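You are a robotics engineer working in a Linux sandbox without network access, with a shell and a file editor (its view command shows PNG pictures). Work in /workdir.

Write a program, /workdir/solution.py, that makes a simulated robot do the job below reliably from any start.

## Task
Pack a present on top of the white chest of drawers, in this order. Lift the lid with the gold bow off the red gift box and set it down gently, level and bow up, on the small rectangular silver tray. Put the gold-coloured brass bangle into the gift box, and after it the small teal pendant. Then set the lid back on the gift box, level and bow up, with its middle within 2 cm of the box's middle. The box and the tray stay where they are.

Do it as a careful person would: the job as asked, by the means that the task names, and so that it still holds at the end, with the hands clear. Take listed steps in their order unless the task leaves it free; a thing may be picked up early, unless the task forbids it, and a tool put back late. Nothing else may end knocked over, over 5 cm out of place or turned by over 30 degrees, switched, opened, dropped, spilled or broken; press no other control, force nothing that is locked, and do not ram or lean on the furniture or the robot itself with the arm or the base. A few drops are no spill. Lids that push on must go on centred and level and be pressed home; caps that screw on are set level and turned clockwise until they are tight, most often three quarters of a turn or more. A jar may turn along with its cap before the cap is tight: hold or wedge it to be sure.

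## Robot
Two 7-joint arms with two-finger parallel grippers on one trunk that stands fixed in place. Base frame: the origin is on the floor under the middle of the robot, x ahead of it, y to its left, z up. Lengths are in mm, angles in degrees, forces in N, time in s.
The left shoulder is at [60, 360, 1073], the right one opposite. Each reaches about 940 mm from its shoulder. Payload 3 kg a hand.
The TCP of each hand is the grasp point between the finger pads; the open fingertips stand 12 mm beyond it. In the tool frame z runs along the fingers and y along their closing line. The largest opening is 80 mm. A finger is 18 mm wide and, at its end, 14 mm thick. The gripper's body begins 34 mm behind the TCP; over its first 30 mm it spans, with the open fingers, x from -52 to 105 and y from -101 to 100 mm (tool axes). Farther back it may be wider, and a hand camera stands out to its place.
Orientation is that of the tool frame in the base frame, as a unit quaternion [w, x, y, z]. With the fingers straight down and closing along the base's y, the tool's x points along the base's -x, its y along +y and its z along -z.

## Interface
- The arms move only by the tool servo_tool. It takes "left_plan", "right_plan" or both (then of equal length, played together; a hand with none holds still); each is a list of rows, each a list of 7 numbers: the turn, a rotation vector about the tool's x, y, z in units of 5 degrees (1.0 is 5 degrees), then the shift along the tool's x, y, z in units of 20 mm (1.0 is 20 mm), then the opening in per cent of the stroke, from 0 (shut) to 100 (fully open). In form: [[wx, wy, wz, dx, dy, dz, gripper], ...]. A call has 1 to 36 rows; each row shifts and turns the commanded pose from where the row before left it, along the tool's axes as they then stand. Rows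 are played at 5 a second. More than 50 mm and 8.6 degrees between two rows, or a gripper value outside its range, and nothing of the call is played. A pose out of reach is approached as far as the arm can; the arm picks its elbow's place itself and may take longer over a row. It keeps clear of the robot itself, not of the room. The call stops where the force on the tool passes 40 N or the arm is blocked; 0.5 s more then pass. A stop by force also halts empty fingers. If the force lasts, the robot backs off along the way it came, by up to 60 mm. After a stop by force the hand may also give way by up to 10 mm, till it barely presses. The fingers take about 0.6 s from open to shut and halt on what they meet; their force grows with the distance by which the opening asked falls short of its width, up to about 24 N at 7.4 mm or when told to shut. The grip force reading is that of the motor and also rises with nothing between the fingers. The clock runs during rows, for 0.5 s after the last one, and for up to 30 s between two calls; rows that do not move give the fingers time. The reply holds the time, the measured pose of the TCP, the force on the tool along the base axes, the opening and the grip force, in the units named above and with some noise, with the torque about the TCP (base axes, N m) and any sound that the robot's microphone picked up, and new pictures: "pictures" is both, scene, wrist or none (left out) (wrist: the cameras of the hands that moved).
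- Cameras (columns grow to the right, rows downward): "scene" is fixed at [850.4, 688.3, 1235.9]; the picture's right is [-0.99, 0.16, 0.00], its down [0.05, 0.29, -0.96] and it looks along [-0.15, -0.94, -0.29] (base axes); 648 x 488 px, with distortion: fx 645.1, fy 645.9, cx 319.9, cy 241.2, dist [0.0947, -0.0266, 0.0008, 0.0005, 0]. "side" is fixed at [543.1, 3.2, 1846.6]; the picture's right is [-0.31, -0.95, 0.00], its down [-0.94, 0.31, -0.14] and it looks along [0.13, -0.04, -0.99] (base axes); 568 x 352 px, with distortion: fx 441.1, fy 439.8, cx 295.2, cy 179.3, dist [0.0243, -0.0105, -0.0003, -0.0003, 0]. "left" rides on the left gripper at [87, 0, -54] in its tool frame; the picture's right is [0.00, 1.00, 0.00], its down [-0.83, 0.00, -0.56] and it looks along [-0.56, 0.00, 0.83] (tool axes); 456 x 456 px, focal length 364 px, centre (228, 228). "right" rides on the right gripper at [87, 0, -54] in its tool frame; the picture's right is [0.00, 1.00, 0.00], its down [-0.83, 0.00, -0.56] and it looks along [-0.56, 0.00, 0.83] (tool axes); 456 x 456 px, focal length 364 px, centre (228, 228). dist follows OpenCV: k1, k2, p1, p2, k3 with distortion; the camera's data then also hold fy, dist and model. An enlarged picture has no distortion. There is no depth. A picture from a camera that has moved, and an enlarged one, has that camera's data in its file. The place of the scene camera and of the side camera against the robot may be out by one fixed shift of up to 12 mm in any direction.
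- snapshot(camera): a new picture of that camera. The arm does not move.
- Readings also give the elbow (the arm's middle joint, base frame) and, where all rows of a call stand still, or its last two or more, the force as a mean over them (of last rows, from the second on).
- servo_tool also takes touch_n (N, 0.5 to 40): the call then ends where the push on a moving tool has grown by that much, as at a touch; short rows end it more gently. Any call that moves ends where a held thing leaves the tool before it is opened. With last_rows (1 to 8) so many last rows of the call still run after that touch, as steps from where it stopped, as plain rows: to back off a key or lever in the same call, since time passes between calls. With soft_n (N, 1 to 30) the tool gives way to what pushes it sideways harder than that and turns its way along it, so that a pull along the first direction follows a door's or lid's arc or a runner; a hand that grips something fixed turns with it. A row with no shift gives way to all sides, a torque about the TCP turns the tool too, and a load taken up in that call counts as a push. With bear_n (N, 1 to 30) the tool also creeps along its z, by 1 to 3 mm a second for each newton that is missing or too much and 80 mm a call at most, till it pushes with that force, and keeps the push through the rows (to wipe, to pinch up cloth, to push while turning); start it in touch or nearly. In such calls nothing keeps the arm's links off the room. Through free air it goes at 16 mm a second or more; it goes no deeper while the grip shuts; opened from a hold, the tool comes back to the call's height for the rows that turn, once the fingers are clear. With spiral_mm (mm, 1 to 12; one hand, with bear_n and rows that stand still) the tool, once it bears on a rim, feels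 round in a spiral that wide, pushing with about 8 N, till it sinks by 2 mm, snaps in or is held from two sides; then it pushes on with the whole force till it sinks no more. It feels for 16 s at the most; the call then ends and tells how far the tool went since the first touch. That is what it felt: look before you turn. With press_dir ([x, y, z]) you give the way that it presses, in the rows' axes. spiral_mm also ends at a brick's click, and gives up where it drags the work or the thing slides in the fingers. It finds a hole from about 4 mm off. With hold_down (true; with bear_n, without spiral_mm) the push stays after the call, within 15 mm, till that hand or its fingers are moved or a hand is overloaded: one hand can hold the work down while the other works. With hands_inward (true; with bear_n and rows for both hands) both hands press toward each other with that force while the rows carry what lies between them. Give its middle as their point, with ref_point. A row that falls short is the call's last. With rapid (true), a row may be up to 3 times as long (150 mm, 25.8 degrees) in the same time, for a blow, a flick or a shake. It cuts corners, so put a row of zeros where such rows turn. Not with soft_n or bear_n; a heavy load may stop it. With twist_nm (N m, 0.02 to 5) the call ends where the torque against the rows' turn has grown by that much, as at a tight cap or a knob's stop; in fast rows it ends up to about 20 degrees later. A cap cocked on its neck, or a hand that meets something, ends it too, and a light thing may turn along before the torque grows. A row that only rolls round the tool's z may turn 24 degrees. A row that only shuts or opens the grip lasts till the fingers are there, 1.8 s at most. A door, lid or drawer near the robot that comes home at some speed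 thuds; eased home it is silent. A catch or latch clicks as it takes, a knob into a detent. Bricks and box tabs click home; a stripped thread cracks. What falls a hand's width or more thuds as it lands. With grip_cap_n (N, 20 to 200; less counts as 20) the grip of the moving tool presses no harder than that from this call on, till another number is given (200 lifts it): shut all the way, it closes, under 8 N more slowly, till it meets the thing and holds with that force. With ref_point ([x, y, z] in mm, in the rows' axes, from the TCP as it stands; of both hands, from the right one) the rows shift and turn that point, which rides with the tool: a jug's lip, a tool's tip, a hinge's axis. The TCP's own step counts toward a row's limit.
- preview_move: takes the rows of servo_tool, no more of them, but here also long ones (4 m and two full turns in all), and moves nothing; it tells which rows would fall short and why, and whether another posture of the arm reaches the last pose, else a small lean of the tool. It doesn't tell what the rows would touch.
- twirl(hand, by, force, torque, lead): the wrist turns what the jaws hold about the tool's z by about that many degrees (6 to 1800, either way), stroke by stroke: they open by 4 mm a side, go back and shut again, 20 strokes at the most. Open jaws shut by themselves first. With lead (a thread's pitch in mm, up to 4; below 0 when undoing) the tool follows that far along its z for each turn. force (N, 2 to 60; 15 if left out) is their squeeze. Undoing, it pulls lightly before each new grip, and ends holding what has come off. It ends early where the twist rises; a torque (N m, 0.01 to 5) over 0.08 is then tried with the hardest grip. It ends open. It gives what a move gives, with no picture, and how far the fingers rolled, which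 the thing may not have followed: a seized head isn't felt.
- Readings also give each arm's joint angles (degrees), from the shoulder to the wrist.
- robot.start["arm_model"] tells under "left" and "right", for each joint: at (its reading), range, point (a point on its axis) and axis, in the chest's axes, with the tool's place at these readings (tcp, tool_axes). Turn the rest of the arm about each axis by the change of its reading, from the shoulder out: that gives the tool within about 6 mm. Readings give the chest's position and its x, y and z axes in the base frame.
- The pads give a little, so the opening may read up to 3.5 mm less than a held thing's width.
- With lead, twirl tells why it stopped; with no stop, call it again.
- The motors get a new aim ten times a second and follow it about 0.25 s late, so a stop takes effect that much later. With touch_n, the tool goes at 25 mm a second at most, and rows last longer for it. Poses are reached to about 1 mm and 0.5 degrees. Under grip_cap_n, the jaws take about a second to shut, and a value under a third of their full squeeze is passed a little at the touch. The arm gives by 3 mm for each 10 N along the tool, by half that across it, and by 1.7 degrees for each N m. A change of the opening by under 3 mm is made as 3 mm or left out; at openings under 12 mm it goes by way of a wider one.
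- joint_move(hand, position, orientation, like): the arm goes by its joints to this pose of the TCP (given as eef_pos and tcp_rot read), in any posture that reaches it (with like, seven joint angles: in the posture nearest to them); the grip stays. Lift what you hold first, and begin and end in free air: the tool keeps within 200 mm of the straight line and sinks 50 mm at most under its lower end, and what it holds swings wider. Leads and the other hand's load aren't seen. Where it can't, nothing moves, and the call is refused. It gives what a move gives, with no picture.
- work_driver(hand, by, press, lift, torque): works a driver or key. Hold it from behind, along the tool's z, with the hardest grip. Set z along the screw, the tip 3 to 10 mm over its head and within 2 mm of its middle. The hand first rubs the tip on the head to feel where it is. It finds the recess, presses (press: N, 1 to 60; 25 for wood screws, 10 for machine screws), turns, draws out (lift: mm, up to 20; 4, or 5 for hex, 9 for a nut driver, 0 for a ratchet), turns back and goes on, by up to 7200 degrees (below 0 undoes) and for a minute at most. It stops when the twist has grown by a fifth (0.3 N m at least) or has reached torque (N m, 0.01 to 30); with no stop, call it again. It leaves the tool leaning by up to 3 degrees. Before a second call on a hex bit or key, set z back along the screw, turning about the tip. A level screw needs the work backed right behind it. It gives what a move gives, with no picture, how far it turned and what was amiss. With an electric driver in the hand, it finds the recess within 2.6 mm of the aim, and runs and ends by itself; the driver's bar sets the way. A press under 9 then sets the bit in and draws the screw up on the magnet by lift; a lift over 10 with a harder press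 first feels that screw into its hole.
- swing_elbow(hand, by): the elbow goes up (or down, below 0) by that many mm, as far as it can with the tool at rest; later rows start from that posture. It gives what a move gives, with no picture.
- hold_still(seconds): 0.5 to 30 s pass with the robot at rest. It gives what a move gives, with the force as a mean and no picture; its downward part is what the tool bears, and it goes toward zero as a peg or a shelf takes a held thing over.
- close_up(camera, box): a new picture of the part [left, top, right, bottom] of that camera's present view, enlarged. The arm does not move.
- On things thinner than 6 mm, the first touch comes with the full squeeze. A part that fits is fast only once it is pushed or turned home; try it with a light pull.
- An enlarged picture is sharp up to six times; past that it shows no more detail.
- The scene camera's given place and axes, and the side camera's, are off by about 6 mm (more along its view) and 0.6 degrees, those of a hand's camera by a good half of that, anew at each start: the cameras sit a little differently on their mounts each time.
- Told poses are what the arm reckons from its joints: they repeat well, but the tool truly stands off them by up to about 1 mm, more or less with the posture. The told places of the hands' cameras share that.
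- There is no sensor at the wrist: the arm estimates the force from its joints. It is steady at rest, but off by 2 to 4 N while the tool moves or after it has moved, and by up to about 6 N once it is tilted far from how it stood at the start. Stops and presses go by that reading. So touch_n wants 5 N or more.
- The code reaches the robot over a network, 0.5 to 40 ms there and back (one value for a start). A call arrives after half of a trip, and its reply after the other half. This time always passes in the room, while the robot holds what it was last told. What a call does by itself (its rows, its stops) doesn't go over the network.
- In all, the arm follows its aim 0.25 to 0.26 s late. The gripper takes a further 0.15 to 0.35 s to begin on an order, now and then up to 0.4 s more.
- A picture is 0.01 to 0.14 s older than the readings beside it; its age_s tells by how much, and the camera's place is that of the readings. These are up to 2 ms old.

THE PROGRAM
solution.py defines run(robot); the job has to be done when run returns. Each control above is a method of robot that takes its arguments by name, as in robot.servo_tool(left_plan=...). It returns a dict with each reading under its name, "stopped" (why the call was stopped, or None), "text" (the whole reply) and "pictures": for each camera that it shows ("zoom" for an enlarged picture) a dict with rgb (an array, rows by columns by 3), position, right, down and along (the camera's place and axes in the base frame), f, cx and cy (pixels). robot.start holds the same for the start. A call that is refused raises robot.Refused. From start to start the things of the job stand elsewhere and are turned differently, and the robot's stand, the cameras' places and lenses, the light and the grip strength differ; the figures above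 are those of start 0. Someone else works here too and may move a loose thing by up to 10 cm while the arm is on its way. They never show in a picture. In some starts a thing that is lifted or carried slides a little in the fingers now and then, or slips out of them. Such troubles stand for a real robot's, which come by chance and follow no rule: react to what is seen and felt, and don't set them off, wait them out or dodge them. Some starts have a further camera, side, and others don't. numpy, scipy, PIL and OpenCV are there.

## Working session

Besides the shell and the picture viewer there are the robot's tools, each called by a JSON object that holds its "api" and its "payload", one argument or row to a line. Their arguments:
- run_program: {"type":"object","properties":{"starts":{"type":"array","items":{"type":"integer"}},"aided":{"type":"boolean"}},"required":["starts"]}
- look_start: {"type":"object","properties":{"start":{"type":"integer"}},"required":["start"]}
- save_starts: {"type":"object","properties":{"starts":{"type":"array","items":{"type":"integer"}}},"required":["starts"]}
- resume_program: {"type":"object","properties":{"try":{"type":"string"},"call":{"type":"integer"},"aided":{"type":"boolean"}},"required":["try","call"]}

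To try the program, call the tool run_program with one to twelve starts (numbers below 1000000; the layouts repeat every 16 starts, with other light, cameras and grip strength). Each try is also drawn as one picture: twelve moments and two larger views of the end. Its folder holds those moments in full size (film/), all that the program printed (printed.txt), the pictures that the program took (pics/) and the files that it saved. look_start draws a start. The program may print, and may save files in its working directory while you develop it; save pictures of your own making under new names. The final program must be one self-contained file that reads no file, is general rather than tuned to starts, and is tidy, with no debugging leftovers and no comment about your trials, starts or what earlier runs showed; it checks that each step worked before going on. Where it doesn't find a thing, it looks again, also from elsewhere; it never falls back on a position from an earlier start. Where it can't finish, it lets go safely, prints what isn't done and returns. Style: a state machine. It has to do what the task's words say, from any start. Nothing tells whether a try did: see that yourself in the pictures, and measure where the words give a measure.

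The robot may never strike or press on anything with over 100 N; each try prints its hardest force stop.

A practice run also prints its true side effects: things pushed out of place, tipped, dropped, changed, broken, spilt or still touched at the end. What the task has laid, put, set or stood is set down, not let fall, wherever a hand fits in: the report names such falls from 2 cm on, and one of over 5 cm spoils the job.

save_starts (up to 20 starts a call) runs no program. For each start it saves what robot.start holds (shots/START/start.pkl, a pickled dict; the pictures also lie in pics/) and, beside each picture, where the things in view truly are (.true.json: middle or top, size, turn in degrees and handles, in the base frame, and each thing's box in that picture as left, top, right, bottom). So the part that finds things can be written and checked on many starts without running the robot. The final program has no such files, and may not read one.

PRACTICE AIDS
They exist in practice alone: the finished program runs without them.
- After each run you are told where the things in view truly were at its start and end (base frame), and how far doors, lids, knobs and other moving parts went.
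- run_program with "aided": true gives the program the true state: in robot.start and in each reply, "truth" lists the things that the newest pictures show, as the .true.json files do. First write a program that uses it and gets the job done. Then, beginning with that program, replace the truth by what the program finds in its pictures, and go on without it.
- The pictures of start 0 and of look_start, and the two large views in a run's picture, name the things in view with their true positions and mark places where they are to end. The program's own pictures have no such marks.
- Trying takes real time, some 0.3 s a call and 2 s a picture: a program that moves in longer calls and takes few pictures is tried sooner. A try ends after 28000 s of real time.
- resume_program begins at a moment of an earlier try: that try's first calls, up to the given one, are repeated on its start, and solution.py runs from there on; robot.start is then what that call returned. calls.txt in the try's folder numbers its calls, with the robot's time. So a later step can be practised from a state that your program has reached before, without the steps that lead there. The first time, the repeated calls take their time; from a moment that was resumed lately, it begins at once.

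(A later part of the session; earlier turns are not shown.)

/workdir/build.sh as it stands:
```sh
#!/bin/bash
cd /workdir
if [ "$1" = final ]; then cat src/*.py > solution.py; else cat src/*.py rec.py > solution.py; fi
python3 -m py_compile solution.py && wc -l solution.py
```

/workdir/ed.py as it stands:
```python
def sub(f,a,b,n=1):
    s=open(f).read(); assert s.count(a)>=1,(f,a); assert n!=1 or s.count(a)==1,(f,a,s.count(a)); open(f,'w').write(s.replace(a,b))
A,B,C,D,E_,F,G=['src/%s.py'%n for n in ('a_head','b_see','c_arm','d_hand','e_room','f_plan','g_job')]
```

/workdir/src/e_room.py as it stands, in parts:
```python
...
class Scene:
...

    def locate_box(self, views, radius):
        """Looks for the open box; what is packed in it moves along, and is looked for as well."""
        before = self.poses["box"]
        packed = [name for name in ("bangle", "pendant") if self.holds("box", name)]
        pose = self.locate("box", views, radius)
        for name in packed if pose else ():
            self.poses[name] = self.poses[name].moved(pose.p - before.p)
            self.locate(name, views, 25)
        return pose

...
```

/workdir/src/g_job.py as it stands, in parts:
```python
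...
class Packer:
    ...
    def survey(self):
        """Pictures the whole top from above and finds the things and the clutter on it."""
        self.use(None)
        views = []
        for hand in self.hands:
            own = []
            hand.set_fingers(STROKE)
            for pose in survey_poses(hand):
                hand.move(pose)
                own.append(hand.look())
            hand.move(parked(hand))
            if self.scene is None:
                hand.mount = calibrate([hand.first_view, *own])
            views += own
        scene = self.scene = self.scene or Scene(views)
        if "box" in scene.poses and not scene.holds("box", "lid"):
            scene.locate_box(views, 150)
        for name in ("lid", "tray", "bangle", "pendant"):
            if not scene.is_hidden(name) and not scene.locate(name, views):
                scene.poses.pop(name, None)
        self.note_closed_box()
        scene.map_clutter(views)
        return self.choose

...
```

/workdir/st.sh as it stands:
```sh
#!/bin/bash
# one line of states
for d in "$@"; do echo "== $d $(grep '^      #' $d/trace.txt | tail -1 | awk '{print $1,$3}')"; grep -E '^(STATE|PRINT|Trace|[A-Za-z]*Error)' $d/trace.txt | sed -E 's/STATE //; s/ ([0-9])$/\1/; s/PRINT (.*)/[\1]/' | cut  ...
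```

```bash
cd /workdir && ./st.sh runs/025_*; awk '/STATE check 0/{f=1} /No clear way/{exit} f' runs/025_start125/trace.txt | grep -v "^      #.* l t=" | sed -E 's/ q\[[^]]*\]//; s/   nfit.*//; s/\(.lid[^)]*\), //; s/, \[8[0-9.]*, [0-9.]*\]//g' | cut -c1-150 | awk '!(/truth/ && $0==last){print} /truth/{last=$0}'
```

```text
== runs/025_start116 #242 t=426
survey0 OK0 choose0 approach1 grasp1 set_aside1 survey1 OK1 choose1 approach2 grasp2 set_aside2 survey2 OK2 choose2 approach3 grasp3 set_aside3 survey3 OK3 choose3 finish3 [The present is packed.] 
== runs/025_start121 #254 t=445
survey0 OK0 choose0 approach1 draw_nearer1 choose1 approach1 grasp1 set_aside1 survey1 OK1 choose1 approach2 grasp2 set_aside2 survey2 OK2 choose2 approach3 grasp3 set_aside3 survey3 choose3 approach3 OK3 choose3 finish3 [The present is packed.] 
== runs/025_start125 #147 t=323
survey0 OK0 choose0 approach1 grasp1 set_aside1 survey1 choose1 [No clear way to take the bangle] survey1 choose1 [No clear way to take the bangle] survey1 choose1 [No clear way to take the bangle] survey1 choose1 [No clear way to take the bangle] survey1 choose1 give_up1 [Not done: the bangle into the box; the pendant into the box; the lid onto the box] 
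STATE check 0
      #42 r t=80 n=1 [675.7, 51.8, 958.7] op 38.2 F[0, 0, 1] 
      #43 r t=80 n=2 [637.9, 27.7, 959.5] op 38.2 F[0, -1, 2] 
      #44 r t=81 n=1 [637.5, 28.0, 959.7] op 38.2 F[0, -1, 2] PIC 
        truth [('bangle', [752.0, -139.0, 868.0], 161.0), ('box', [792.0, -24.0, 876.0], -177.0), ('pendant', [615.0, -93.0, 863.0], 138.0)]
    locate lid -> [677.8, 54.1, 869.0] yaw 33.8 tilt 0.0
STATE choose 0
    plan bangle right score 29 lean 15 head 15
STATE approach 1
      #45 r t=85 n=2 [637.5, 27.9, 959.6] op 12.2 F[0, -1, 2] 
      #46 r t=87 n=5 [707.0, -153.4, 960.7] op 12.2 F[0, -1, 1] 
      #47 r t=88 n=1 [706.2, -152.5, 933.4] op 12.2 F[0, 0, 0] 
      #48 r t=88 n=1 [706.1, -152.7, 933.4] op 12.2 F[0, 0, 1] PIC 
    locate bangle -> [752.8, -138.8, 860.0] yaw 0.0 tilt 0.0
      #49 r t=90 n=2 [751.2, -139.6, 933.6] op 12.2 F[-1, -1, 1] 
      #50 r t=90 n=1 [751.2, -139.0, 899.8] op 12.2 F[-2, -1, 2] 
      #51 r t=91 n=1 [751.3, -138.9, 898.8] op 12.2 F[0, -2, 1] PIC 
    locate bangle -> [753.1, -139.0, 860.0] yaw 0.0 tilt 0.0
STATE grasp 1
      #52 r t=92 n=1 [751.1, -139.9, 898.5] op 12.2 F[0, -2, 1] 
      #53 r t=95 n=13 [751.2, -139.5, 878.9] op 12.2 F[-1, 0, 2] 
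      #54 r t=100 n=2 [751.1, -139.5, 878.8] op 33.6 F[-1, 0, 1] 
      #55 r t=102 n=3 [751.1, -139.3, 899.0] op 33.6 F[-1, 0, 0] 
      #56 r t=102 n=1 [751.1, -139.3, 899.0] op 33.6 F[-1, 0, 0] PIC 
        truth [('bangle', [752.0, -139.0, 888.0], 162.0), ('box', [792.0, -24.0, 876.0], -177.0), ('pendant', [615.0, -93.0, 863.0], 138.0)]
    still_held True held [-4.1 -0.3 19.6]
INJECT [755.0, -31.3, 860.0] yaw 0.0 tilt 0.0
STATE set_aside 1
      #57 r t=104 n=2 [750.6, -139.3, 927.6] op 33.7 F[0, -1, 1] 
      #58 r t=105 n=6 [790.2, -25.4, 927.8] op 33.7 F[-2, -1, 1] 
      #59 r t=108 n=36 [790.1, -26.4, 911.0] op 33.7 F[-1, -2, 2] STOP stopped in row 12 (right hand): the force on the tool changed by as much as was
      #60 r t=109 n=3 [790.2, -26.5, 927.2] op 33.7 F[-1, 0, 0] 
      #61 r t=112 n=8 [745.7, -160.7, 927.9] op 33.7 F[-2, 0, 0] 
      #62 r t=119 n=36 [745.5, -161.6, 879.5] op 33.7 F[-1, -1, 2] STOP stopped in row 35 (right hand): the force on the tool changed by as much as wa
      #63 r t=121 n=2 [745.5, -161.6, 879.5] op 11.8 F[-1, -1, 1] 
      #64 r t=122 n=3 [745.2, -161.6, 898.8] op 11.8 F[0, -1, 1] 
STATE survey 1
      #65 r t=123 n=2 [745.4, -161.9, 970.0] op 11.8 F[0, 0, 1] 
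      #66 r t=124 n=5 [640.0, -260.7, 1088.5] op 11.8 F[0, -1, 1] 
      #67 r t=127 n=6 [560.3, -448.7, 1151.8] op 11.8 F[0, -2, 2] 
        truth [('bangle', [746.0, -162.0, 868.0], 160.0), ('box', [755.0, -86.0, 876.0], 176.0), ('pendant', [615.0, -93.0, 863.0], 138.0)]
      #76 r t=140 n=2 [560.4, -449.2, 1151.6] op 79.8 F[0, -1, 2] 
      #77 r t=141 n=4 [650.3, -450.4, 1245.1] op 79.8 F[-1, -1, 2] 
      #78 r t=142 n=1 [650.0, -450.5, 1244.8] op 79.8 F[0, -2, 3] PIC 
      #79 r t=143 n=5 [649.8, -261.1, 1244.2] op 79.8 F[0, -2, 2] 
      #80 r t=144 n=1 [649.7, -260.2, 1244.3] op 79.8 F[0, -1, 3] PIC 
      #81 r t=145 n=5 [650.0, -69.7, 1245.8] op 79.8 F[0, -2, 2] 
      #82 r t=146 n=1 [650.0, -70.4, 1245.7] op 79.8 F[0, -1, 3] PIC 
      #83 r t=149 n=11 [558.8, -448.5, 1149.4] op 79.8 F[0, -1, 2] 
    locate box -> None
    locate lid -> [678.6, 54.2, 869.0] yaw 33.9 tilt 0.0
    locate bangle -> [746.1, -162.5, 860.0] yaw -0.1 tilt 0.0
    locate pendant -> [618.7, -90.0, 860.0] yaw -130.4 tilt 0.0
STATE choose 1
    plan bangle None
    plan bangle None
```

```bash
cd /workdir && cat > e6.py <<'EOF'
from ed import *
sub(G,'scene.locate_box(views, 150)','scene.locate_box(views)')
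sub(E_,'def locate_box(self, views, radius):','def locate_box(self, views, radius=np.inf):')
EOF
python3 e6.py && ./build.sh; for s in 116 121; do grep -A14 INJECT runs/025_start$s/trace.txt | grep -E "INJECT|STOP" | sed -E 's/ q\[[^]]*\]//' | cut -c1-90; done
```

```text
1712 solution.py
INJECT [777.6, -17.9, 860.0] yaw -0.0 tilt 0.0
      #61 r t=115 n=36 [810.1, -40.8, 910.9] op 32.0 F[-1, -1, 2] STOP stopped in row 11 (
      #64 r t=126 n=36 [793.8, -176.2, 878.9] op 32.0 F[0, -1, 2] STOP stopped in row 32 (
INJECT [766.4, 25.0, 860.0] yaw 97.0 tilt 0.0
      #126 r t=236 n=36 [797.2, -55.9, 879.6] op 24.1 F[0, 1, 0] STOP stopped in row 30 (r
INJECT [785.7, -16.9, 860.0] yaw -27.3 tilt 0.0
      #192 l t=339 n=36 [784.4, -16.6, 942.4] op 15.5 F[0, 0, 0] STOP stopped in row 12 (l
      #195 l t=350 n=36 [750.3, 154.1, 910.6] op 15.5 F[0, 2, 1] STOP stopped in row 32 (l
INJECT [727.8, 61.4, 860.0] yaw 0.1 tilt 0.0
      #70 r t=131 n=36 [730.1, -10.2, 913.5] op 32.7 F[-2, 1, 0] STOP stopped in row 11 (r
      #74 r t=142 n=36 [791.8, -188.3, 881.8] op 32.7 F[-1, 1, 0] STOP stopped in row 30 (
INJECT [717.2, 14.6, 860.0] yaw -166.9 tilt 0.0
      #135 r t=244 n=36 [776.3, -25.5, 905.6] op 24.3 F[1, -1, 0] STOP stopped in row 10 (
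      #138 r t=254 n=36 [792.0, -145.4, 875.1] op 24.3 F[1, 0, -1] STOP stopped in row 31 
INJECT [704.9, 27.5, 860.0] yaw 43.0 tilt 0.0
      #202 r t=355 n=36 [760.3, -86.0, 909.9] op 15.5 F[1, -1, 1] STOP stopped in row 31 (
```

{"api": "run_program", "payload": {
  "starts": [125,129,131]
}}

```text
start 125: the program ran to its end; ended at 211 s after 134 calls; force stops 0; side effects: none; picture: runs/026_start125/film.png
truly, at the start (base frame, mm): box lid middle [792.0, -25.0, 892.0], turned 180.0 degrees; silver tray top [674.0, 54.0, 864.0], turned 82.0 degrees; brass bangle middle [752.0, -139.0, 868.0], turned 161.0 degrees; gift box middle [792.0, -25.0, 876.0], turned 180.0 degrees; teal resin pendant middle [615.0, -93.0, 863.0], turned 138.0 degrees; bottom right small parts cabinet drawer middle [915.0, -146.0, 1160.0], slid to 0.0 (shut 0.0, open 125.0); middle right small parts cabinet drawer middle [915.0, -146.0, 1257.0], slid to 0.0 (shut 0.0, open 125.0); rubber stamp middle [663.0, -250.0, 899.0], turned -90.0 degrees; kitchen scale tare button middle [584.0, 275.0, 879.0], slid to -0.0 (shut 0.0, open 2.0); top right small parts cabinet drawer middle [915.0, -146.0, 1354.0], slid to 0.0 (shut 0.0, open 125.0); ink pad middle [713.0, -370.0, 868.0], turned -90.0 degrees; bottom third small parts cabinet drawer middle [915.0, -49.0, 1160.0], slid to 0.0 (shut 0.0, open 125.0); middle third small parts cabinet drawer middle [915.0, -49.0, 1257.0], slid to 0.0 (shut 0.0, open 125.0); pencil middle [883.0, -374.0, 949.0], turned -29.0 degrees; kitchen scale middle [670.0, 330.0, 869.0], turned -90.0 degrees; top third small parts cabinet drawer middle [915.0, -49.0, 1354.0], slid to 0.0 (shut 0.0, open 125.0)
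truly, at the end (base frame, mm): box lid middle [790.0, -23.0, 892.0], turned -175.0 degrees; silver tray top [674.0, 54.0, 864.0], turned 82.0 degrees; brass bangle middle [793.0, -23.0, 872.0], turned 153.0 degrees; gift box middle [791.0, -24.0, 876.0], turned -176.0 degrees; teal resin pendant middle [789.0, -26.0, 867.0], turned 119.0 degrees; kitchen scale middle [670.0, 330.0, 869.0], turned -90.0 degrees; kitchen scale tare button middle [584.0, 275.0, 879.0], slid to -0.0 (shut 0.0, open 2.0); ink pad middle [713.0, -370.0, 868.0], turned -90.0 degrees; rubber stamp middle [663.0, -250.0, 899.0], turned -90.0 degrees; pencil middle [883.0, -374.0, 949.0], turned -29.0 degrees; pen middle [886.0, -405.0, 935.0], turned 29.0 degrees; pen middle [909.0, -418.0, 935.0], turned 91.0 degrees; marker pen middle [913.0, -373.0, 931.0], turned 17.0 degrees; pencil middle [938.0, -406.0, 949.0], turned 150.0 degrees; pen pot middle [910.0, -390.0, 909.0], turned -90.0 degrees; pen middle [935.0, -376.0, 935.0], turned -152.0 degrees
truly, parts that move: bottom right small parts cabinet drawer slides from 0 (shut) to 125 (open) mm: 0 at the start, 0 to 0 on the way, 0 at the end; middle right small parts cabinet drawer slides from 0 (shut) to 125 (open) mm: 0 at the start, 0 to 0 on the way, 0 at the end; kitchen scale tare button slides from 0 (shut) to 2 (open) mm: -0 at the start, -0 to -0 on the way, -0 at the end; top right small parts cabinet drawer slides from 0 (shut) to 125 (open) mm: 0 at the start, 0 to 0 on the way, 0 at the end; bottom third small parts cabinet drawer slides from 0 (shut) to 125 (open) mm: 0 at the start, 0 to 0 on the way, 0 at the end; middle third small parts cabinet drawer slides from 0 (shut) to 125 (open) mm: 0 at the start, 0 to 0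 on the way, 0 at the end; top third small parts cabinet drawer slides from 0 (shut) to 125 (open) mm: 0 at the start, 0 to 0 on the way, 0 at the end; bottom left small parts cabinet drawer slides from 0 (shut) to 125 (open) mm: 0 at the start, 0 to 0 on the way, 0 at the end
The present is packed.

start 129: the program ran to its end; ended at 260 s after 144 calls; force stops 0; side effects: none; picture: runs/026_start129/film.png
truly, at the start (base frame, mm): box lid middle [907.0, -75.0, 892.0], turned 180.0 degrees; silver tray top [644.0, 74.0, 864.0], turned -37.0 degrees; brass bangle middle [984.0, -263.0, 868.0], turned 80.0 degrees; gift box middle [907.0, -75.0, 876.0], turned 180.0 degrees; teal resin pendant middle [620.0, -223.0, 863.0], turned 162.0 degrees; silver display tray middle [644.0, 74.0, 864.0], turned -37.0 degrees; kitchen scale tare button middle [634.0, 225.0, 879.0], slid to -0.0 (shut 0.0, open 2.0); rubber stamp middle [779.0, -300.0, 899.0], turned -90.0 degrees; kitchen scale middle [720.0, 280.0, 869.0], turned -90.0 degrees; ink pad middle [829.0, -420.0, 868.0], turned -90.0 degrees; bottom right small parts cabinet drawer middle [965.0, -196.0, 1160.0], slid to 0.0 (shut 0.0, open 125.0); middle right small parts cabinet drawer middle [965.0, -196.0, 1257.0], slid to 0.0 (shut 0.0, open 125.0); pencil middle [933.0, -424.0, 949.0], turned -29.0 degrees; bottom left small parts cabinet drawer middle [965.0, 95.0, 1160.0], slid to 0.0 (shut 0.0, open 125.0); middle left small parts cabinet drawer middle [965.0, 95.0, 1257.0], slid to 0.0 (shut 0.0, open 125.0); bottom second small parts cabinet drawer middle [965.0, -2.0, 1160.0], slid to 0.0 (shut 0.0, open 125.0)
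truly, at the end (base frame, mm): box lid middle [906.0, -78.0, 892.0], turned 179.0 degrees; silver tray top [644.0, 74.0, 864.0], turned -37.0 degrees; brass bangle middle [908.0, -77.0, 872.0], turned 72.0 degrees; gift box middle [906.0, -78.0, 876.0], turned -180.0 degrees; teal resin pendant middle [910.0, -79.0, 867.0], turned -127.0 degrees; kitchen scale tare button middle [634.0, 225.0, 879.0], slid to -0.0 (shut 0.0, open 2.0); kitchen scale middle [720.0, 280.0, 869.0], turned -90.0 degrees; rubber stamp middle [779.0, -300.0, 899.0], turned -90.0 degrees; ink pad middle [829.0, -420.0, 868.0], turned -90.0 degrees; pencil middle [933.0, -424.0, 949.0], turned -29.0 degrees; pen middle [936.0, -455.0, 935.0], turned 29.0 degrees
truly, parts that move: kitchen scale tare button slides from 0 (shut) to 2 (open) mm: -0 at the start, -0 to -0 on the way, -0 at the end; bottom right small parts cabinet drawer slides from 0 (shut) to 125 (open) mm: 0 at the start, 0 to 0 on the way, 0 at the end; middle right small parts cabinet drawer slides from 0 (shut) to 125 (open) mm: 0 at the start, 0 to 0 on the way, 0 at the end; bottom left small parts cabinet drawer slides from 0 (shut) to 125 (open) mm: 0 at the start, 0 to 0 on the way, 0 at the end; middle left small parts cabinet drawer slides from 0 (shut) to 125 (open) mm: 0 at the start, 0 to 0 on the way, 0 at the end; bottom second small parts cabinet drawer slides from 0 (shut) to 125 (open) mm: 0 at the start, 0 to 0 on the way, 0 at the end; top right small parts cabinet drawer slides from 0 (shut) to 125 (open) mm: 0 at the start, 0 to 0 on the way, 0 at the end; bottom third small parts cabinet drawer slides from 0 (shut) to 125 (open) mm: 0 at the start, 0 to 0 on the way, 0 at the end
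The present is packed.

start 131: the program ran to its end; ended at 1081 s after 578 calls; force stops 0; side effects: none; picture: runs/026_start131/film.png
truly, at the start (base frame, mm): box lid middle [799.0, -73.0, 892.0], turned 180.0 degrees; silver tray top [749.0, 65.0, 864.0], turned -170.0 degrees; brass bangle middle [834.0, -181.0, 868.0], turned -166.0 degrees; gift box middle [799.0, -73.0, 876.0], turned 180.0 degrees; teal resin pendant middle [668.0, -106.0, 863.0], turned -39.0 degrees; kitchen scale tare button middle [634.0, 175.0, 879.0], slid to -0.0 (shut 0.0, open 2.0); rubber stamp middle [670.0, -298.0, 899.0], turned -90.0 degrees; kitchen scale middle [720.0, 230.0, 869.0], turned -90.0 degrees; ink pad middle [720.0, -418.0, 868.0], turned -90.0 degrees; silver display tray middle [749.0, 65.0, 864.0], turned -170.0 degrees
truly, at the end (base frame, mm): box lid middle [747.0, 63.0, 895.0], turned -152.0 degrees; silver tray top [749.0, 65.0, 864.0], turned -170.0 degrees; brass bangle middle [744.0, -213.0, 868.0], turned -68.0 degrees; gift box middle [734.0, -89.0, 876.0], turned 180.0 degrees; teal resin pendant middle [668.0, -106.0, 863.0], turned -39.0 degrees; ink pad middle [720.0, -418.0, 868.0], turned -90.0 degrees; rubber stamp middle [670.0, -298.0, 899.0], turned -90.0 degrees; kitchen scale middle [720.0, 230.0, 869.0], turned -90.0 degrees; kitchen scale tare button middle [634.0, 175.0, 879.0], slid to -0.0 (shut 0.0, open 2.0); pencil middle [933.0, -474.0, 949.0], turned -29.0 degrees; pen middle [936.0, -505.0, 935.0], turned 29.0 degrees
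truly, parts that move: kitchen scale tare button slides from 0 (shut) to 2 (open) mm: -0 at the start, -0 to -0 on the way, -0 at the end; bottom right small parts cabinet drawer slides from 0 (shut) to 125 (open) mm: 0 at the start, 0 to 0 on the way, 0 at the end; middle right small parts cabinet drawer slides from 0 (shut) to 125 (open) mm: 0 at the start, 0 to 0 on the way, 0 at the end; bottom third small parts cabinet drawer slides from 0 (shut) to 125 (open) mm: 0 at the start, 0 to 0 on the way, 0 at the end; middle third small parts cabinet drawer slides from 0 (shut) to 125 (open) mm: 0 at the start, 0 to 0 on the way, 0 at the end; top right small parts cabinet drawer slides from 0 (shut) to 125 (open) mm: 0 at the start, 0 to 0 on the way, 0 at the end; top third small parts cabinet drawer slides from 0 (shut) to 125 (open) mm: 0 at the start, 0 to 0 on the way, 0 at the end; middle left small parts cabinet drawer slides from 0 (shut) to 125 (open) mm: 0 at the start, 0 to 0 on the way, 0 at the end
Not done: the bangle into the box; the pendant into the box; the lid onto the box
```

```bash
cd /workdir && ./st.sh runs/026_start131 | cut -c1-3000; ls runs/026_start131; cat runs/026_start131/printed.txt | head -50
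```

```text
== runs/026_start131 #578 t=1081
survey0 OK0 choose0 approach1 grasp1 carry1 set_aside1 survey1 choose1 approach1 grasp1 carry1 set_aside1 survey1 choose1 approach1 grasp1 carry1 set_aside1 survey1 choose1 approach1 grasp1 carry1 set_aside1 survey1 choose1 approach1 grasp1 carry1 set_aside1 survey1 choose1 approach1 grasp1 carry1 set_aside1 survey1 choose1 approach1 grasp1 carry1 set_aside1 survey1 choose1 approach1 grasp1 carry1 set_aside1 survey1 choose1 approach1 grasp1 carry1 set_aside1 survey1 choose1 approach1 grasp1 carry1 set_aside1 survey1 choose1 approach1 grasp1 carry1 set_aside1 survey1 choose1 approach1 grasp1 carry1 set_aside1 survey1 choose1 approach1 grasp1 carry1 set_aside1 survey1 choose1 approach1 grasp1 carry1 set_aside1 survey1 choose1 give_up1 [Not done: the bangle into the box; the pendant into the box; the lid onto the box] 
calls.txt
film
film.png
log.pkl
pics
printed.txt
solution.py
trace.txt
Not done: the bangle into the box; the pendant into the box; the lid onto the box
```

```bash
cd /workdir && wc -l src/*.py && cat src/g_job.py
```

```text
  123 src/a_head.py
  435 src/b_see.py
  108 src/c_arm.py
   74 src/d_hand.py
  171 src/e_room.py
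  278 src/f_plan.py
  420 src/g_job.py
 1609 total


# ---------------------------------------------------------------- the job

STEPS = (("lid", "tray"), ("bangle", "box"), ("pendant", "box"), ("lid", "box"))
STEP_NAMES = ("the lid onto the tray", "the bangle into the box", "the pendant into the box", "the lid onto the box")
MOST_TRIES, MOST_MISSES, MOST_STATES = 14, 4, 350


def parked(hand):
    return Pose([560, SIDE[hand.name] * 450, TOP + 290], leaning(0, 35))


def survey_poses(hand):
    return [Pose([650, SIDE[hand.name] * y, TOP + 385], leaning(0, 45)) for y in (450, 260, 70)]


class Packer:
    """The state machine. Each state is a method that gives the next state, or None at the end."""

    def __init__(self, robot):
        self.robot = robot
        self.hands = [Hand(robot, name) for name in HANDS]
        self.hand = None        # the hand that is out over the top
        self.scene = None
        self.step = self.tries = self.searches = self.misses = 0
        self.plan = None
        self.held = None        # the pose of the thing in the hand, in the tool's frame
        self.gripped = None     # that pose as the fingers shut
        self.taken_from = None

    @property
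    def name(self):
        return STEPS[self.step][0]

    @property
    def target(self):
        return STEPS[self.step][1]

    def run(self):
        state = self.unfold
        for _ in range(MOST_STATES):
            try:
                state = state()
            except (Setback, self.robot.Refused) as why:
                print("Setback:", why)
                state = self.recover
            if state is None:
                return
        self.give_up()

    # ------------------------------------------------------------ states

    def unfold(self):
        """Turns both cameras to the far side, outward round, and finds where they truly sit."""
        for hand in self.hands:
            side = SIDE[hand.name]
            hand.move(Pose([580, side * 300, TOP + 320], leaning(90 * side, 0)))
            hand.move(Pose([600, side * 380, TOP + 340], leaning(0, 15)))
            hand.easy_posture = hand.joints
        return self.survey

    def survey(self):
        """Pictures the whole top from above and finds the things and the clutter on it."""
        self.use(None)
        views = []
        for hand in self.hands:
            own = []
            hand.set_fingers(STROKE)
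            for pose in survey_poses(hand):
                hand.move(pose)
                own.append(hand.look())
            hand.move(parked(hand))
            if self.scene is None:
                hand.mount = calibrate([hand.first_view, *own])
            views += own
        scene = self.scene = self.scene or Scene(views)
        if "box" in scene.poses and not scene.holds("box", "lid"):
            scene.locate_box(views)
        for name in ("lid", "tray", "bangle", "pendant"):
            if not scene.is_hidden(name) and not scene.locate(name, views):
                scene.poses.pop(name, None)
        self.note_closed_box()
        scene.map_clutter(views)
        return self.choose

    def choose(self):
        """Picks the step that is due, and a hand and grip for it."""
        scene, step = self.scene, self.due_step()
        if step == len(STEPS):
            return self.finish
        if step != self.step:
            self.step, self.tries, self.searches = step, 0, 0
        self.tries += 1
        if self.tries > MOST_TRIES:
            return self.give_up
        if self.name not in scene.poses or self.target not in scene.poses:
            return self.search
        plan = best_transfer(scene, self.hands, self.name, self.target, self.hand)
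        if self.name == "bangle" and (plan is None or plan.score < 6):
            plan = best_drag(scene, self.hands, plan.score + 8 if plan else -np.inf) or plan
        self.plan = plan or best_relay(scene, self.hands, self.name, self.target)
        if self.plan is None:
            print("No clear way to take the", self.name)
            self.tries += 3
            return self.survey
        return self.approach

    def approach(self):
        """Looks at the thing from near by, and again from right over it."""
        self.use(self.plan.hand)
        self.hand.set_fingers(self.plan.opening)
        for close in (False, True):
            before = self.scene.poses[self.name]
            tool = before @ self.plan.grip
            if close:
                self.travel(tool.moved(UP * (lift_at(self.scene, before.p) if self.plan.shift is None else HOOK_LIFT)))
            else:
                self.travel_to_best(vantages(tool, 45, 55))
            closed = self.scene.holds("box", "lid")
            pose = self.scene.locate(self.name, [self.hand.look()], 140)
            if pose is None:
                return self.search
            if close and apart(pose.p, before.p) < 5 and abs(pose.tilt - before.tilt) > 4:
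                # From right over it, too much of the thing is hidden to tell its tilt.
                pose = self.scene.poses[self.name] = before
            if closed and self.step == 0:
                self.scene.poses["box"] = level(*pose.p[:2], TOP, pose.yaw)
            if apart(pose.p, before.p) > 12 or np.linalg.norm(turn_of(pose.R @ before.R.T)) > 16:
                return self.choose
        if not self.plan_is_clear():
            return self.choose
        return self.grasp if self.plan.shift is None else self.draw_nearer

    def draw_nearer(self):
        """Hooks a fingertip into the bangle and slides it to where it can be gripped."""
        self.reach_down()
        self.hand.move(self.hand.pose.moved(self.plan.shift), SLOW)
        self.hand.move(self.hand.pose.moved(-3 * self.plan.shift / np.linalg.norm(self.plan.shift)), SLOW)
        self.scene.poses["bangle"] = self.scene.poses["bangle"].moved(self.plan.shift)
        self.hand.rise(HOOK_LIFT)
        return self.choose

    def grasp(self):
        """Grips the thing and lifts it just clear."""
        hand, pose, grip = self.hand, self.scene.poses[self.name], GRIPS[self.name]
        self.reach_down()
        hand.set_fingers(grip.squeeze)
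        if not -4 < hand.opening - grip.width < (10 if self.name == "pendant" else 5):
            hand.set_fingers(grip.entry)
            raise Setback(f"the fingers missed the {self.name}")
        lies_free = pose.p[2] - TOP < TRAY_HEIGHT + 3 and pose.tilt < 3 and not at_box(self.scene, pose.p)
        self.taken_from, self.misses = pose if lies_free else None, 0
        self.held = self.gripped = hand.pose.inverse() @ pose
        if self.name == "lid" and pose.tilt > 3:
            # A cocked lid may be jammed on the box and would take it along: a light push frees it.
            upright, sag = level(*pose.p, pose.yaw) @ self.held.inverse(), LID_HALF * np.sin(np.radians(pose.tilt))
            if at_box(self.scene, pose.p):
                hand.lower(upright.moved(-UP * sag), 0.0)
            hand.move(upright.moved(UP * sag), SLOW)
        hand.rise(lift_at(self.scene, (hand.pose @ self.held).p))
        return self.carry if self.still_held(hand.look()) else self.recover

    def carry(self):
        """Brings the thing to just short of its target, and looks at both."""
        place, before = self.placement(), self.scene.poses[self.target]
        if place is None:
            self.taken_from = None
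        if place is None or self.misses > MOST_MISSES:
            return self.set_aside
        back = {"lid": 95, "bangle": 80, "pendant": 60}[self.name]
        self.travel_to_best(vantages(place.tool, back, CARRY_HEIGHT - (place.tool @ self.held).p[2]))
        view = self.hand.look()
        if not self.still_held(view):
            return self.recover
        if np.linalg.norm(self.held.p - self.gripped.p) > 8 and self.target == "box" and self.tries < 4:
            print("The", self.name, "has slid in the fingers")
            return self.set_aside
        view = view.without((self.hand.pose @ self.held)(BODIES[self.name]))
        if self.target == "tray":
            return self.set_aside if self.tries < 4 and tray_is_gone(before, view) else self.set_down
        pose = self.scene.locate_box([view], 140)
        if pose is None:
            return self.set_aside
        return self.carry if apart(pose.p, before.p) > 15 else self.set_down

    def set_down(self):
        """Lowers the thing onto its seat, and lets go only if it got there."""
        hand = self.hand
        for close in (False, True):
            place = self.placement()
            if place is None:
                return self.set_aside
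            over = place.tool.moved(UP * lift_at(self.scene, (place.tool @ self.held).p))
            if close:
                hand.move(over, SLOW)
            else:
                self.travel(over, touched_at(self.target))
                if not self.still_held(hand.look()):
                    return self.recover
        *via, seat = nesting(place.tool, self.held) if self.misses and self.step == 3 else [place.tool]
        touched = hand.lower(seat, 0.0 if self.name == "pendant" else FEEL, via)
        if hand.pose.p[2] - seat.p[2] > {"lid": 5.0, "bangle": 16.0, "pendant": 12.0}[self.name]:
            raise Setback(f"the {self.name} stopped short of its seat")
        if self.target == "tray" and not touched and self.tries < 4:
            return self.set_aside
        self.let_go()
        return self.check

    def check(self):
        """Looks whether the thing lies where it was put."""
        self.travel_to_best(vantages(self.hand.pose, 45, 20))
        view = self.hand.look()
        if self.name != "lid":
            self.scene.locate_box([view], 30)
        return self.choose if self.scene.locate(self.name, [view], 140) else self.search

    def set_aside(self):
        """Frees the hand, so as to look at everything anew and take another grip."""
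        self.put_down()
        return self.survey

    def recover(self):
        """After a setback: gets clear, and goes on with the thing in the hand or looks for it."""
        self.tries += 1
        if self.scene is None or self.tries > MOST_TRIES + 4:
            return self.give_up
        if self.hand is None:
            return self.survey
        hand = self.hand
        if self.held is not None and self.still_held(hand.look()):
            hand.rise(float(np.clip(CARRY_HEIGHT - (hand.pose @ self.held).p[2], 0, self.lift())))
            self.misses += 1
            return self.carry
        if self.held is not None:
            print("Lost the", self.name)
            last = hand.pose @ self.held
            self.scene.poses[self.name] = level(*last.p[:2], TOP, last.yaw)
            self.held = None
            hand.set_fingers(GRIPS[self.name].entry)
        hand.rise(float(np.clip(TOP + 90 - hand.pose.p[2], 0, self.lift())))
        return self.search

    def search(self):
        """Looks for a missing thing: where it was, then from above, then closely all over the top."""
        scene = self.scene
        name = self.name if self.target in scene.poses or self.name not in scene.poses else self.target
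        self.searches += 1
        if name in scene.poses and self.peer(name, scene.poses[name].p):
            self.searches = 0
            return self.choose
        if self.searches == 1:
            return self.survey
        places = [scene.poses[other].p for other in ("box", "tray") if other in scene.poses]
        places += [np.array([scene.front + x, scene.middle + y, TOP])
                   for y in (0, -170, 170, -340, 340) for x in (90, 230, 370)]
        scene.poses.pop(name, None)
        if any(self.peer(name, place) for place in places):
            self.searches = 0
            self.note_closed_box()
            return self.choose
        print("Can't find the", name)
        return self.give_up

    def finish(self):
        self.use(None)
        print("The present is packed.")

    def give_up(self):
        """Sets down what is held, withdraws and tells what is left."""
        for action in (self.put_down, self.let_go, lambda: self.use(None)):
            try:
                action()
            except (Setback, self.robot.Refused) as why:
                print("Setback:", why)
        print("Not done:", "; ".join(STEP_NAMES[self.step:]))

    # ------------------------------------------------------------ what the states share

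    def due_step(self):
        """The first step whose result is not there. The lid's stay on the tray counts once it was seen."""
        holds = self.scene.holds
        if self.step == 0 and not holds("tray", "lid"):
            return 0
        due = next((k for k in (1, 2, 3) if not holds(STEPS[k][1], STEPS[k][0])), len(STEPS))
        return 0 if due < 3 and holds("box", "lid") else due

    def note_closed_box(self):
        """At the outset the box is hidden under its lid."""
        poses = self.scene.poses
        if "box" not in poses and "lid" in poses:
            poses["box"] = level(*poses["lid"].p[:2], TOP, poses["lid"].yaw)
            poses["lid"] = poses["box"].moved(UP * LID_SEAT)

    def use(self, hand):
        """Parks the hand that is out, unless it is the one wanted."""
        if self.hand not in (None, hand):
            self.travel(Pose([640, SIDE[self.hand.name] * 260, TOP + 230], leaning(0, 35)))
            back, self.hand = self.hand, None
            back.move(parked(back))
            back.unwind()
        self.hand = hand

    def space(self, touched=()):
        return Space(self.scene, self.hand.opening, touched, self.held and (self.name, self.held))

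    def travel(self, goal, touched=()):
        hand = self.hand
        way = self.space(touched).route(hand.arm, hand.joints, hand.pose, goal)
        if way is None:
            raise Setback("no clear way")
        for pose in way:
            hand.move(pose, FAST if self.held is None else CAREFUL)

    def travel_to_best(self, options):
        station = self.space().best(self.hand.arm, self.hand.joints, options)
        if station is None:
            raise Setback("no clear place to look from")
        self.travel(station.tool)

    def peer(self, name, place):
        """Looks closely at a place with the hand that gets there best. Tells whether the thing showed."""
        space, stations = Space(self.scene, STROKE), []
        for hand in self.hands:
            bearing = heading_of(place - hand.arm.shoulder)
            options = [(Pose([*place[:2], TOP + height] - back * toward(heading), leaning(heading, lean)),
                        0.2 * (110 - height) + 0.2 * abs(back - 40) - 8 * (hand is self.hand))
                       for heading, lean, height, back
                       in product((bearing, bearing - 25), (30, 40), (110, 90), (40, 90))]
            stations.append((space.best(hand.arm, hand.joints, options), hand))
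        station, hand = max(stations, key=lambda item: item[0].score if item[0] else -np.inf)
        if station is None:
            return False
        self.use(hand)
        self.travel(station.tool)
        hand.set_fingers(STROKE)
        return self.scene.locate(name, [hand.look()]) is not None

    def plan_is_clear(self):
        """Whether the rest of the plan is clear in the posture that the arm has come to."""
        hand, tool = self.hand, self.scene.poses[self.name] @ self.plan.grip
        way = [hand.pose, tool] if self.plan.shift is None else [hand.pose, tool, tool.moved(self.plan.shift)]
        return self.space(beneath(self.scene, self.name)).along(hand.arm, hand.joints, way, TIGHT - 2) >= TIGHT - 2

    def reach_down(self):
        """Lowers the fingers to the planned grip. For the flat pendant they feel for the surface under it."""
        hand, tool = self.hand, self.scene.poses[self.name] @ self.plan.grip
        hand.move(tool.at_height(hand.pose.p[2]), SLOW)
        touched = hand.lower(tool, FEEL if self.name == "pendant" else 0.0)
        if hand.pose.p[2] - tool.p[2] > 2.5:
            raise Setback(f"the fingers met something over the {self.name}")
        if touched:
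            hand.rise(DISC_GRIP)

    def still_held(self, view):
        """Whether the thing shows in the fingers; notes how it sits there now."""
        hand = self.hand
        if abs(hand.opening - hand.asked) < 4:
            return False
        edges, spread = bangle_edges, (4, 4, 4, 4, 4, 5)
        if self.name == "lid":
            edges, view = held_lid_edges, view.without(self.scene.poses["box"](BOX_SHAPE))
        elif self.name == "pendant":
            edges, spread = pendant_back_edges if self.scene.face_down else pendant_edges, (4, 4, 1, 0.02, 0.02, 0.02)
        expected = hand.pose @ self.held
        pose, share, _ = max((fit_thing(edges, expected, [view], spread, reaches) for reaches in (NEAR, USUAL)),
                             key=lambda fit: fit[1])
        if share < 0.75:
            wide = fit_thing(edges, pose, [view], 2.5 * np.array(spread), FAR)
            pose, share, _ = max((pose, share, 0), wide, key=lambda fit: fit[1])
        if share > 0.35:
            self.held = hand.pose.inverse() @ pose
        return True

    def lift(self):
        return lift_at(self.scene, [*self.hand.pose.p[:2], TOP + BOX_FLOOR])

    def placement(self):
        return best_place(self.scene, self.hand.arm, self.hand.joints, self.name, self.held, self.target)

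    def put_down(self):
        """Sets the held thing down where it came from or on a free spot, or else right where it is.
        If it meets something on the way down, another spot is tried."""
        if self.held is None:
            return
        hand, lift = self.hand, CARRY_HEIGHT - TOP
        for spots_left in (3, 2, 1, 0):
            options = seats(self.scene, self.name, "top") + ([(self.taken_from, -20)] if self.taken_from else [])
            station = self.space(["tray"]).best(hand.arm, hand.joints,
                                                [(seat @ self.held.inverse(), cost) for seat, cost in options], lift)
            if station:
                self.travel(station.tool.moved(UP * lift), ["tray"])
            goal = station.tool if station else hand.pose.moved(UP * (TOP - (hand.pose @ self.held).p[2]))
            hand.lower(goal)
            if hand.pose.p[2] - goal.p[2] < 15 or not spots_left:
                break
            self.scene.note_obstacle((hand.pose @ self.held).p)
            self.taken_from = None
            hand.rise(max(lift - (hand.pose.p[2] - goal.p[2]), 5))
        self.let_go()

    def let_go(self):
        """Frees the thing and lifts the fingers off it. So as not to hook the bangle, they narrow over the pendant."""
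        if self.held is None:
            return
        hand, pose = self.hand, self.hand.pose @ self.held
        self.scene.poses[self.name], self.held = pose, None
        if self.name == "pendant" and at_box(self.scene, pose.p):
            hand.set_fingers(hand.opening + 5)
            hand.rise(3.0)
            hand.set_fingers(15.0)
            if hand.opening > 19:
                hand.set_fingers(hand.opening + 5)
        else:
            hand.set_fingers(GRIPS[self.name].entry)
        hand.rise(lift_at(self.scene, pose.p))


def run(robot):
    Packer(robot).run()
```

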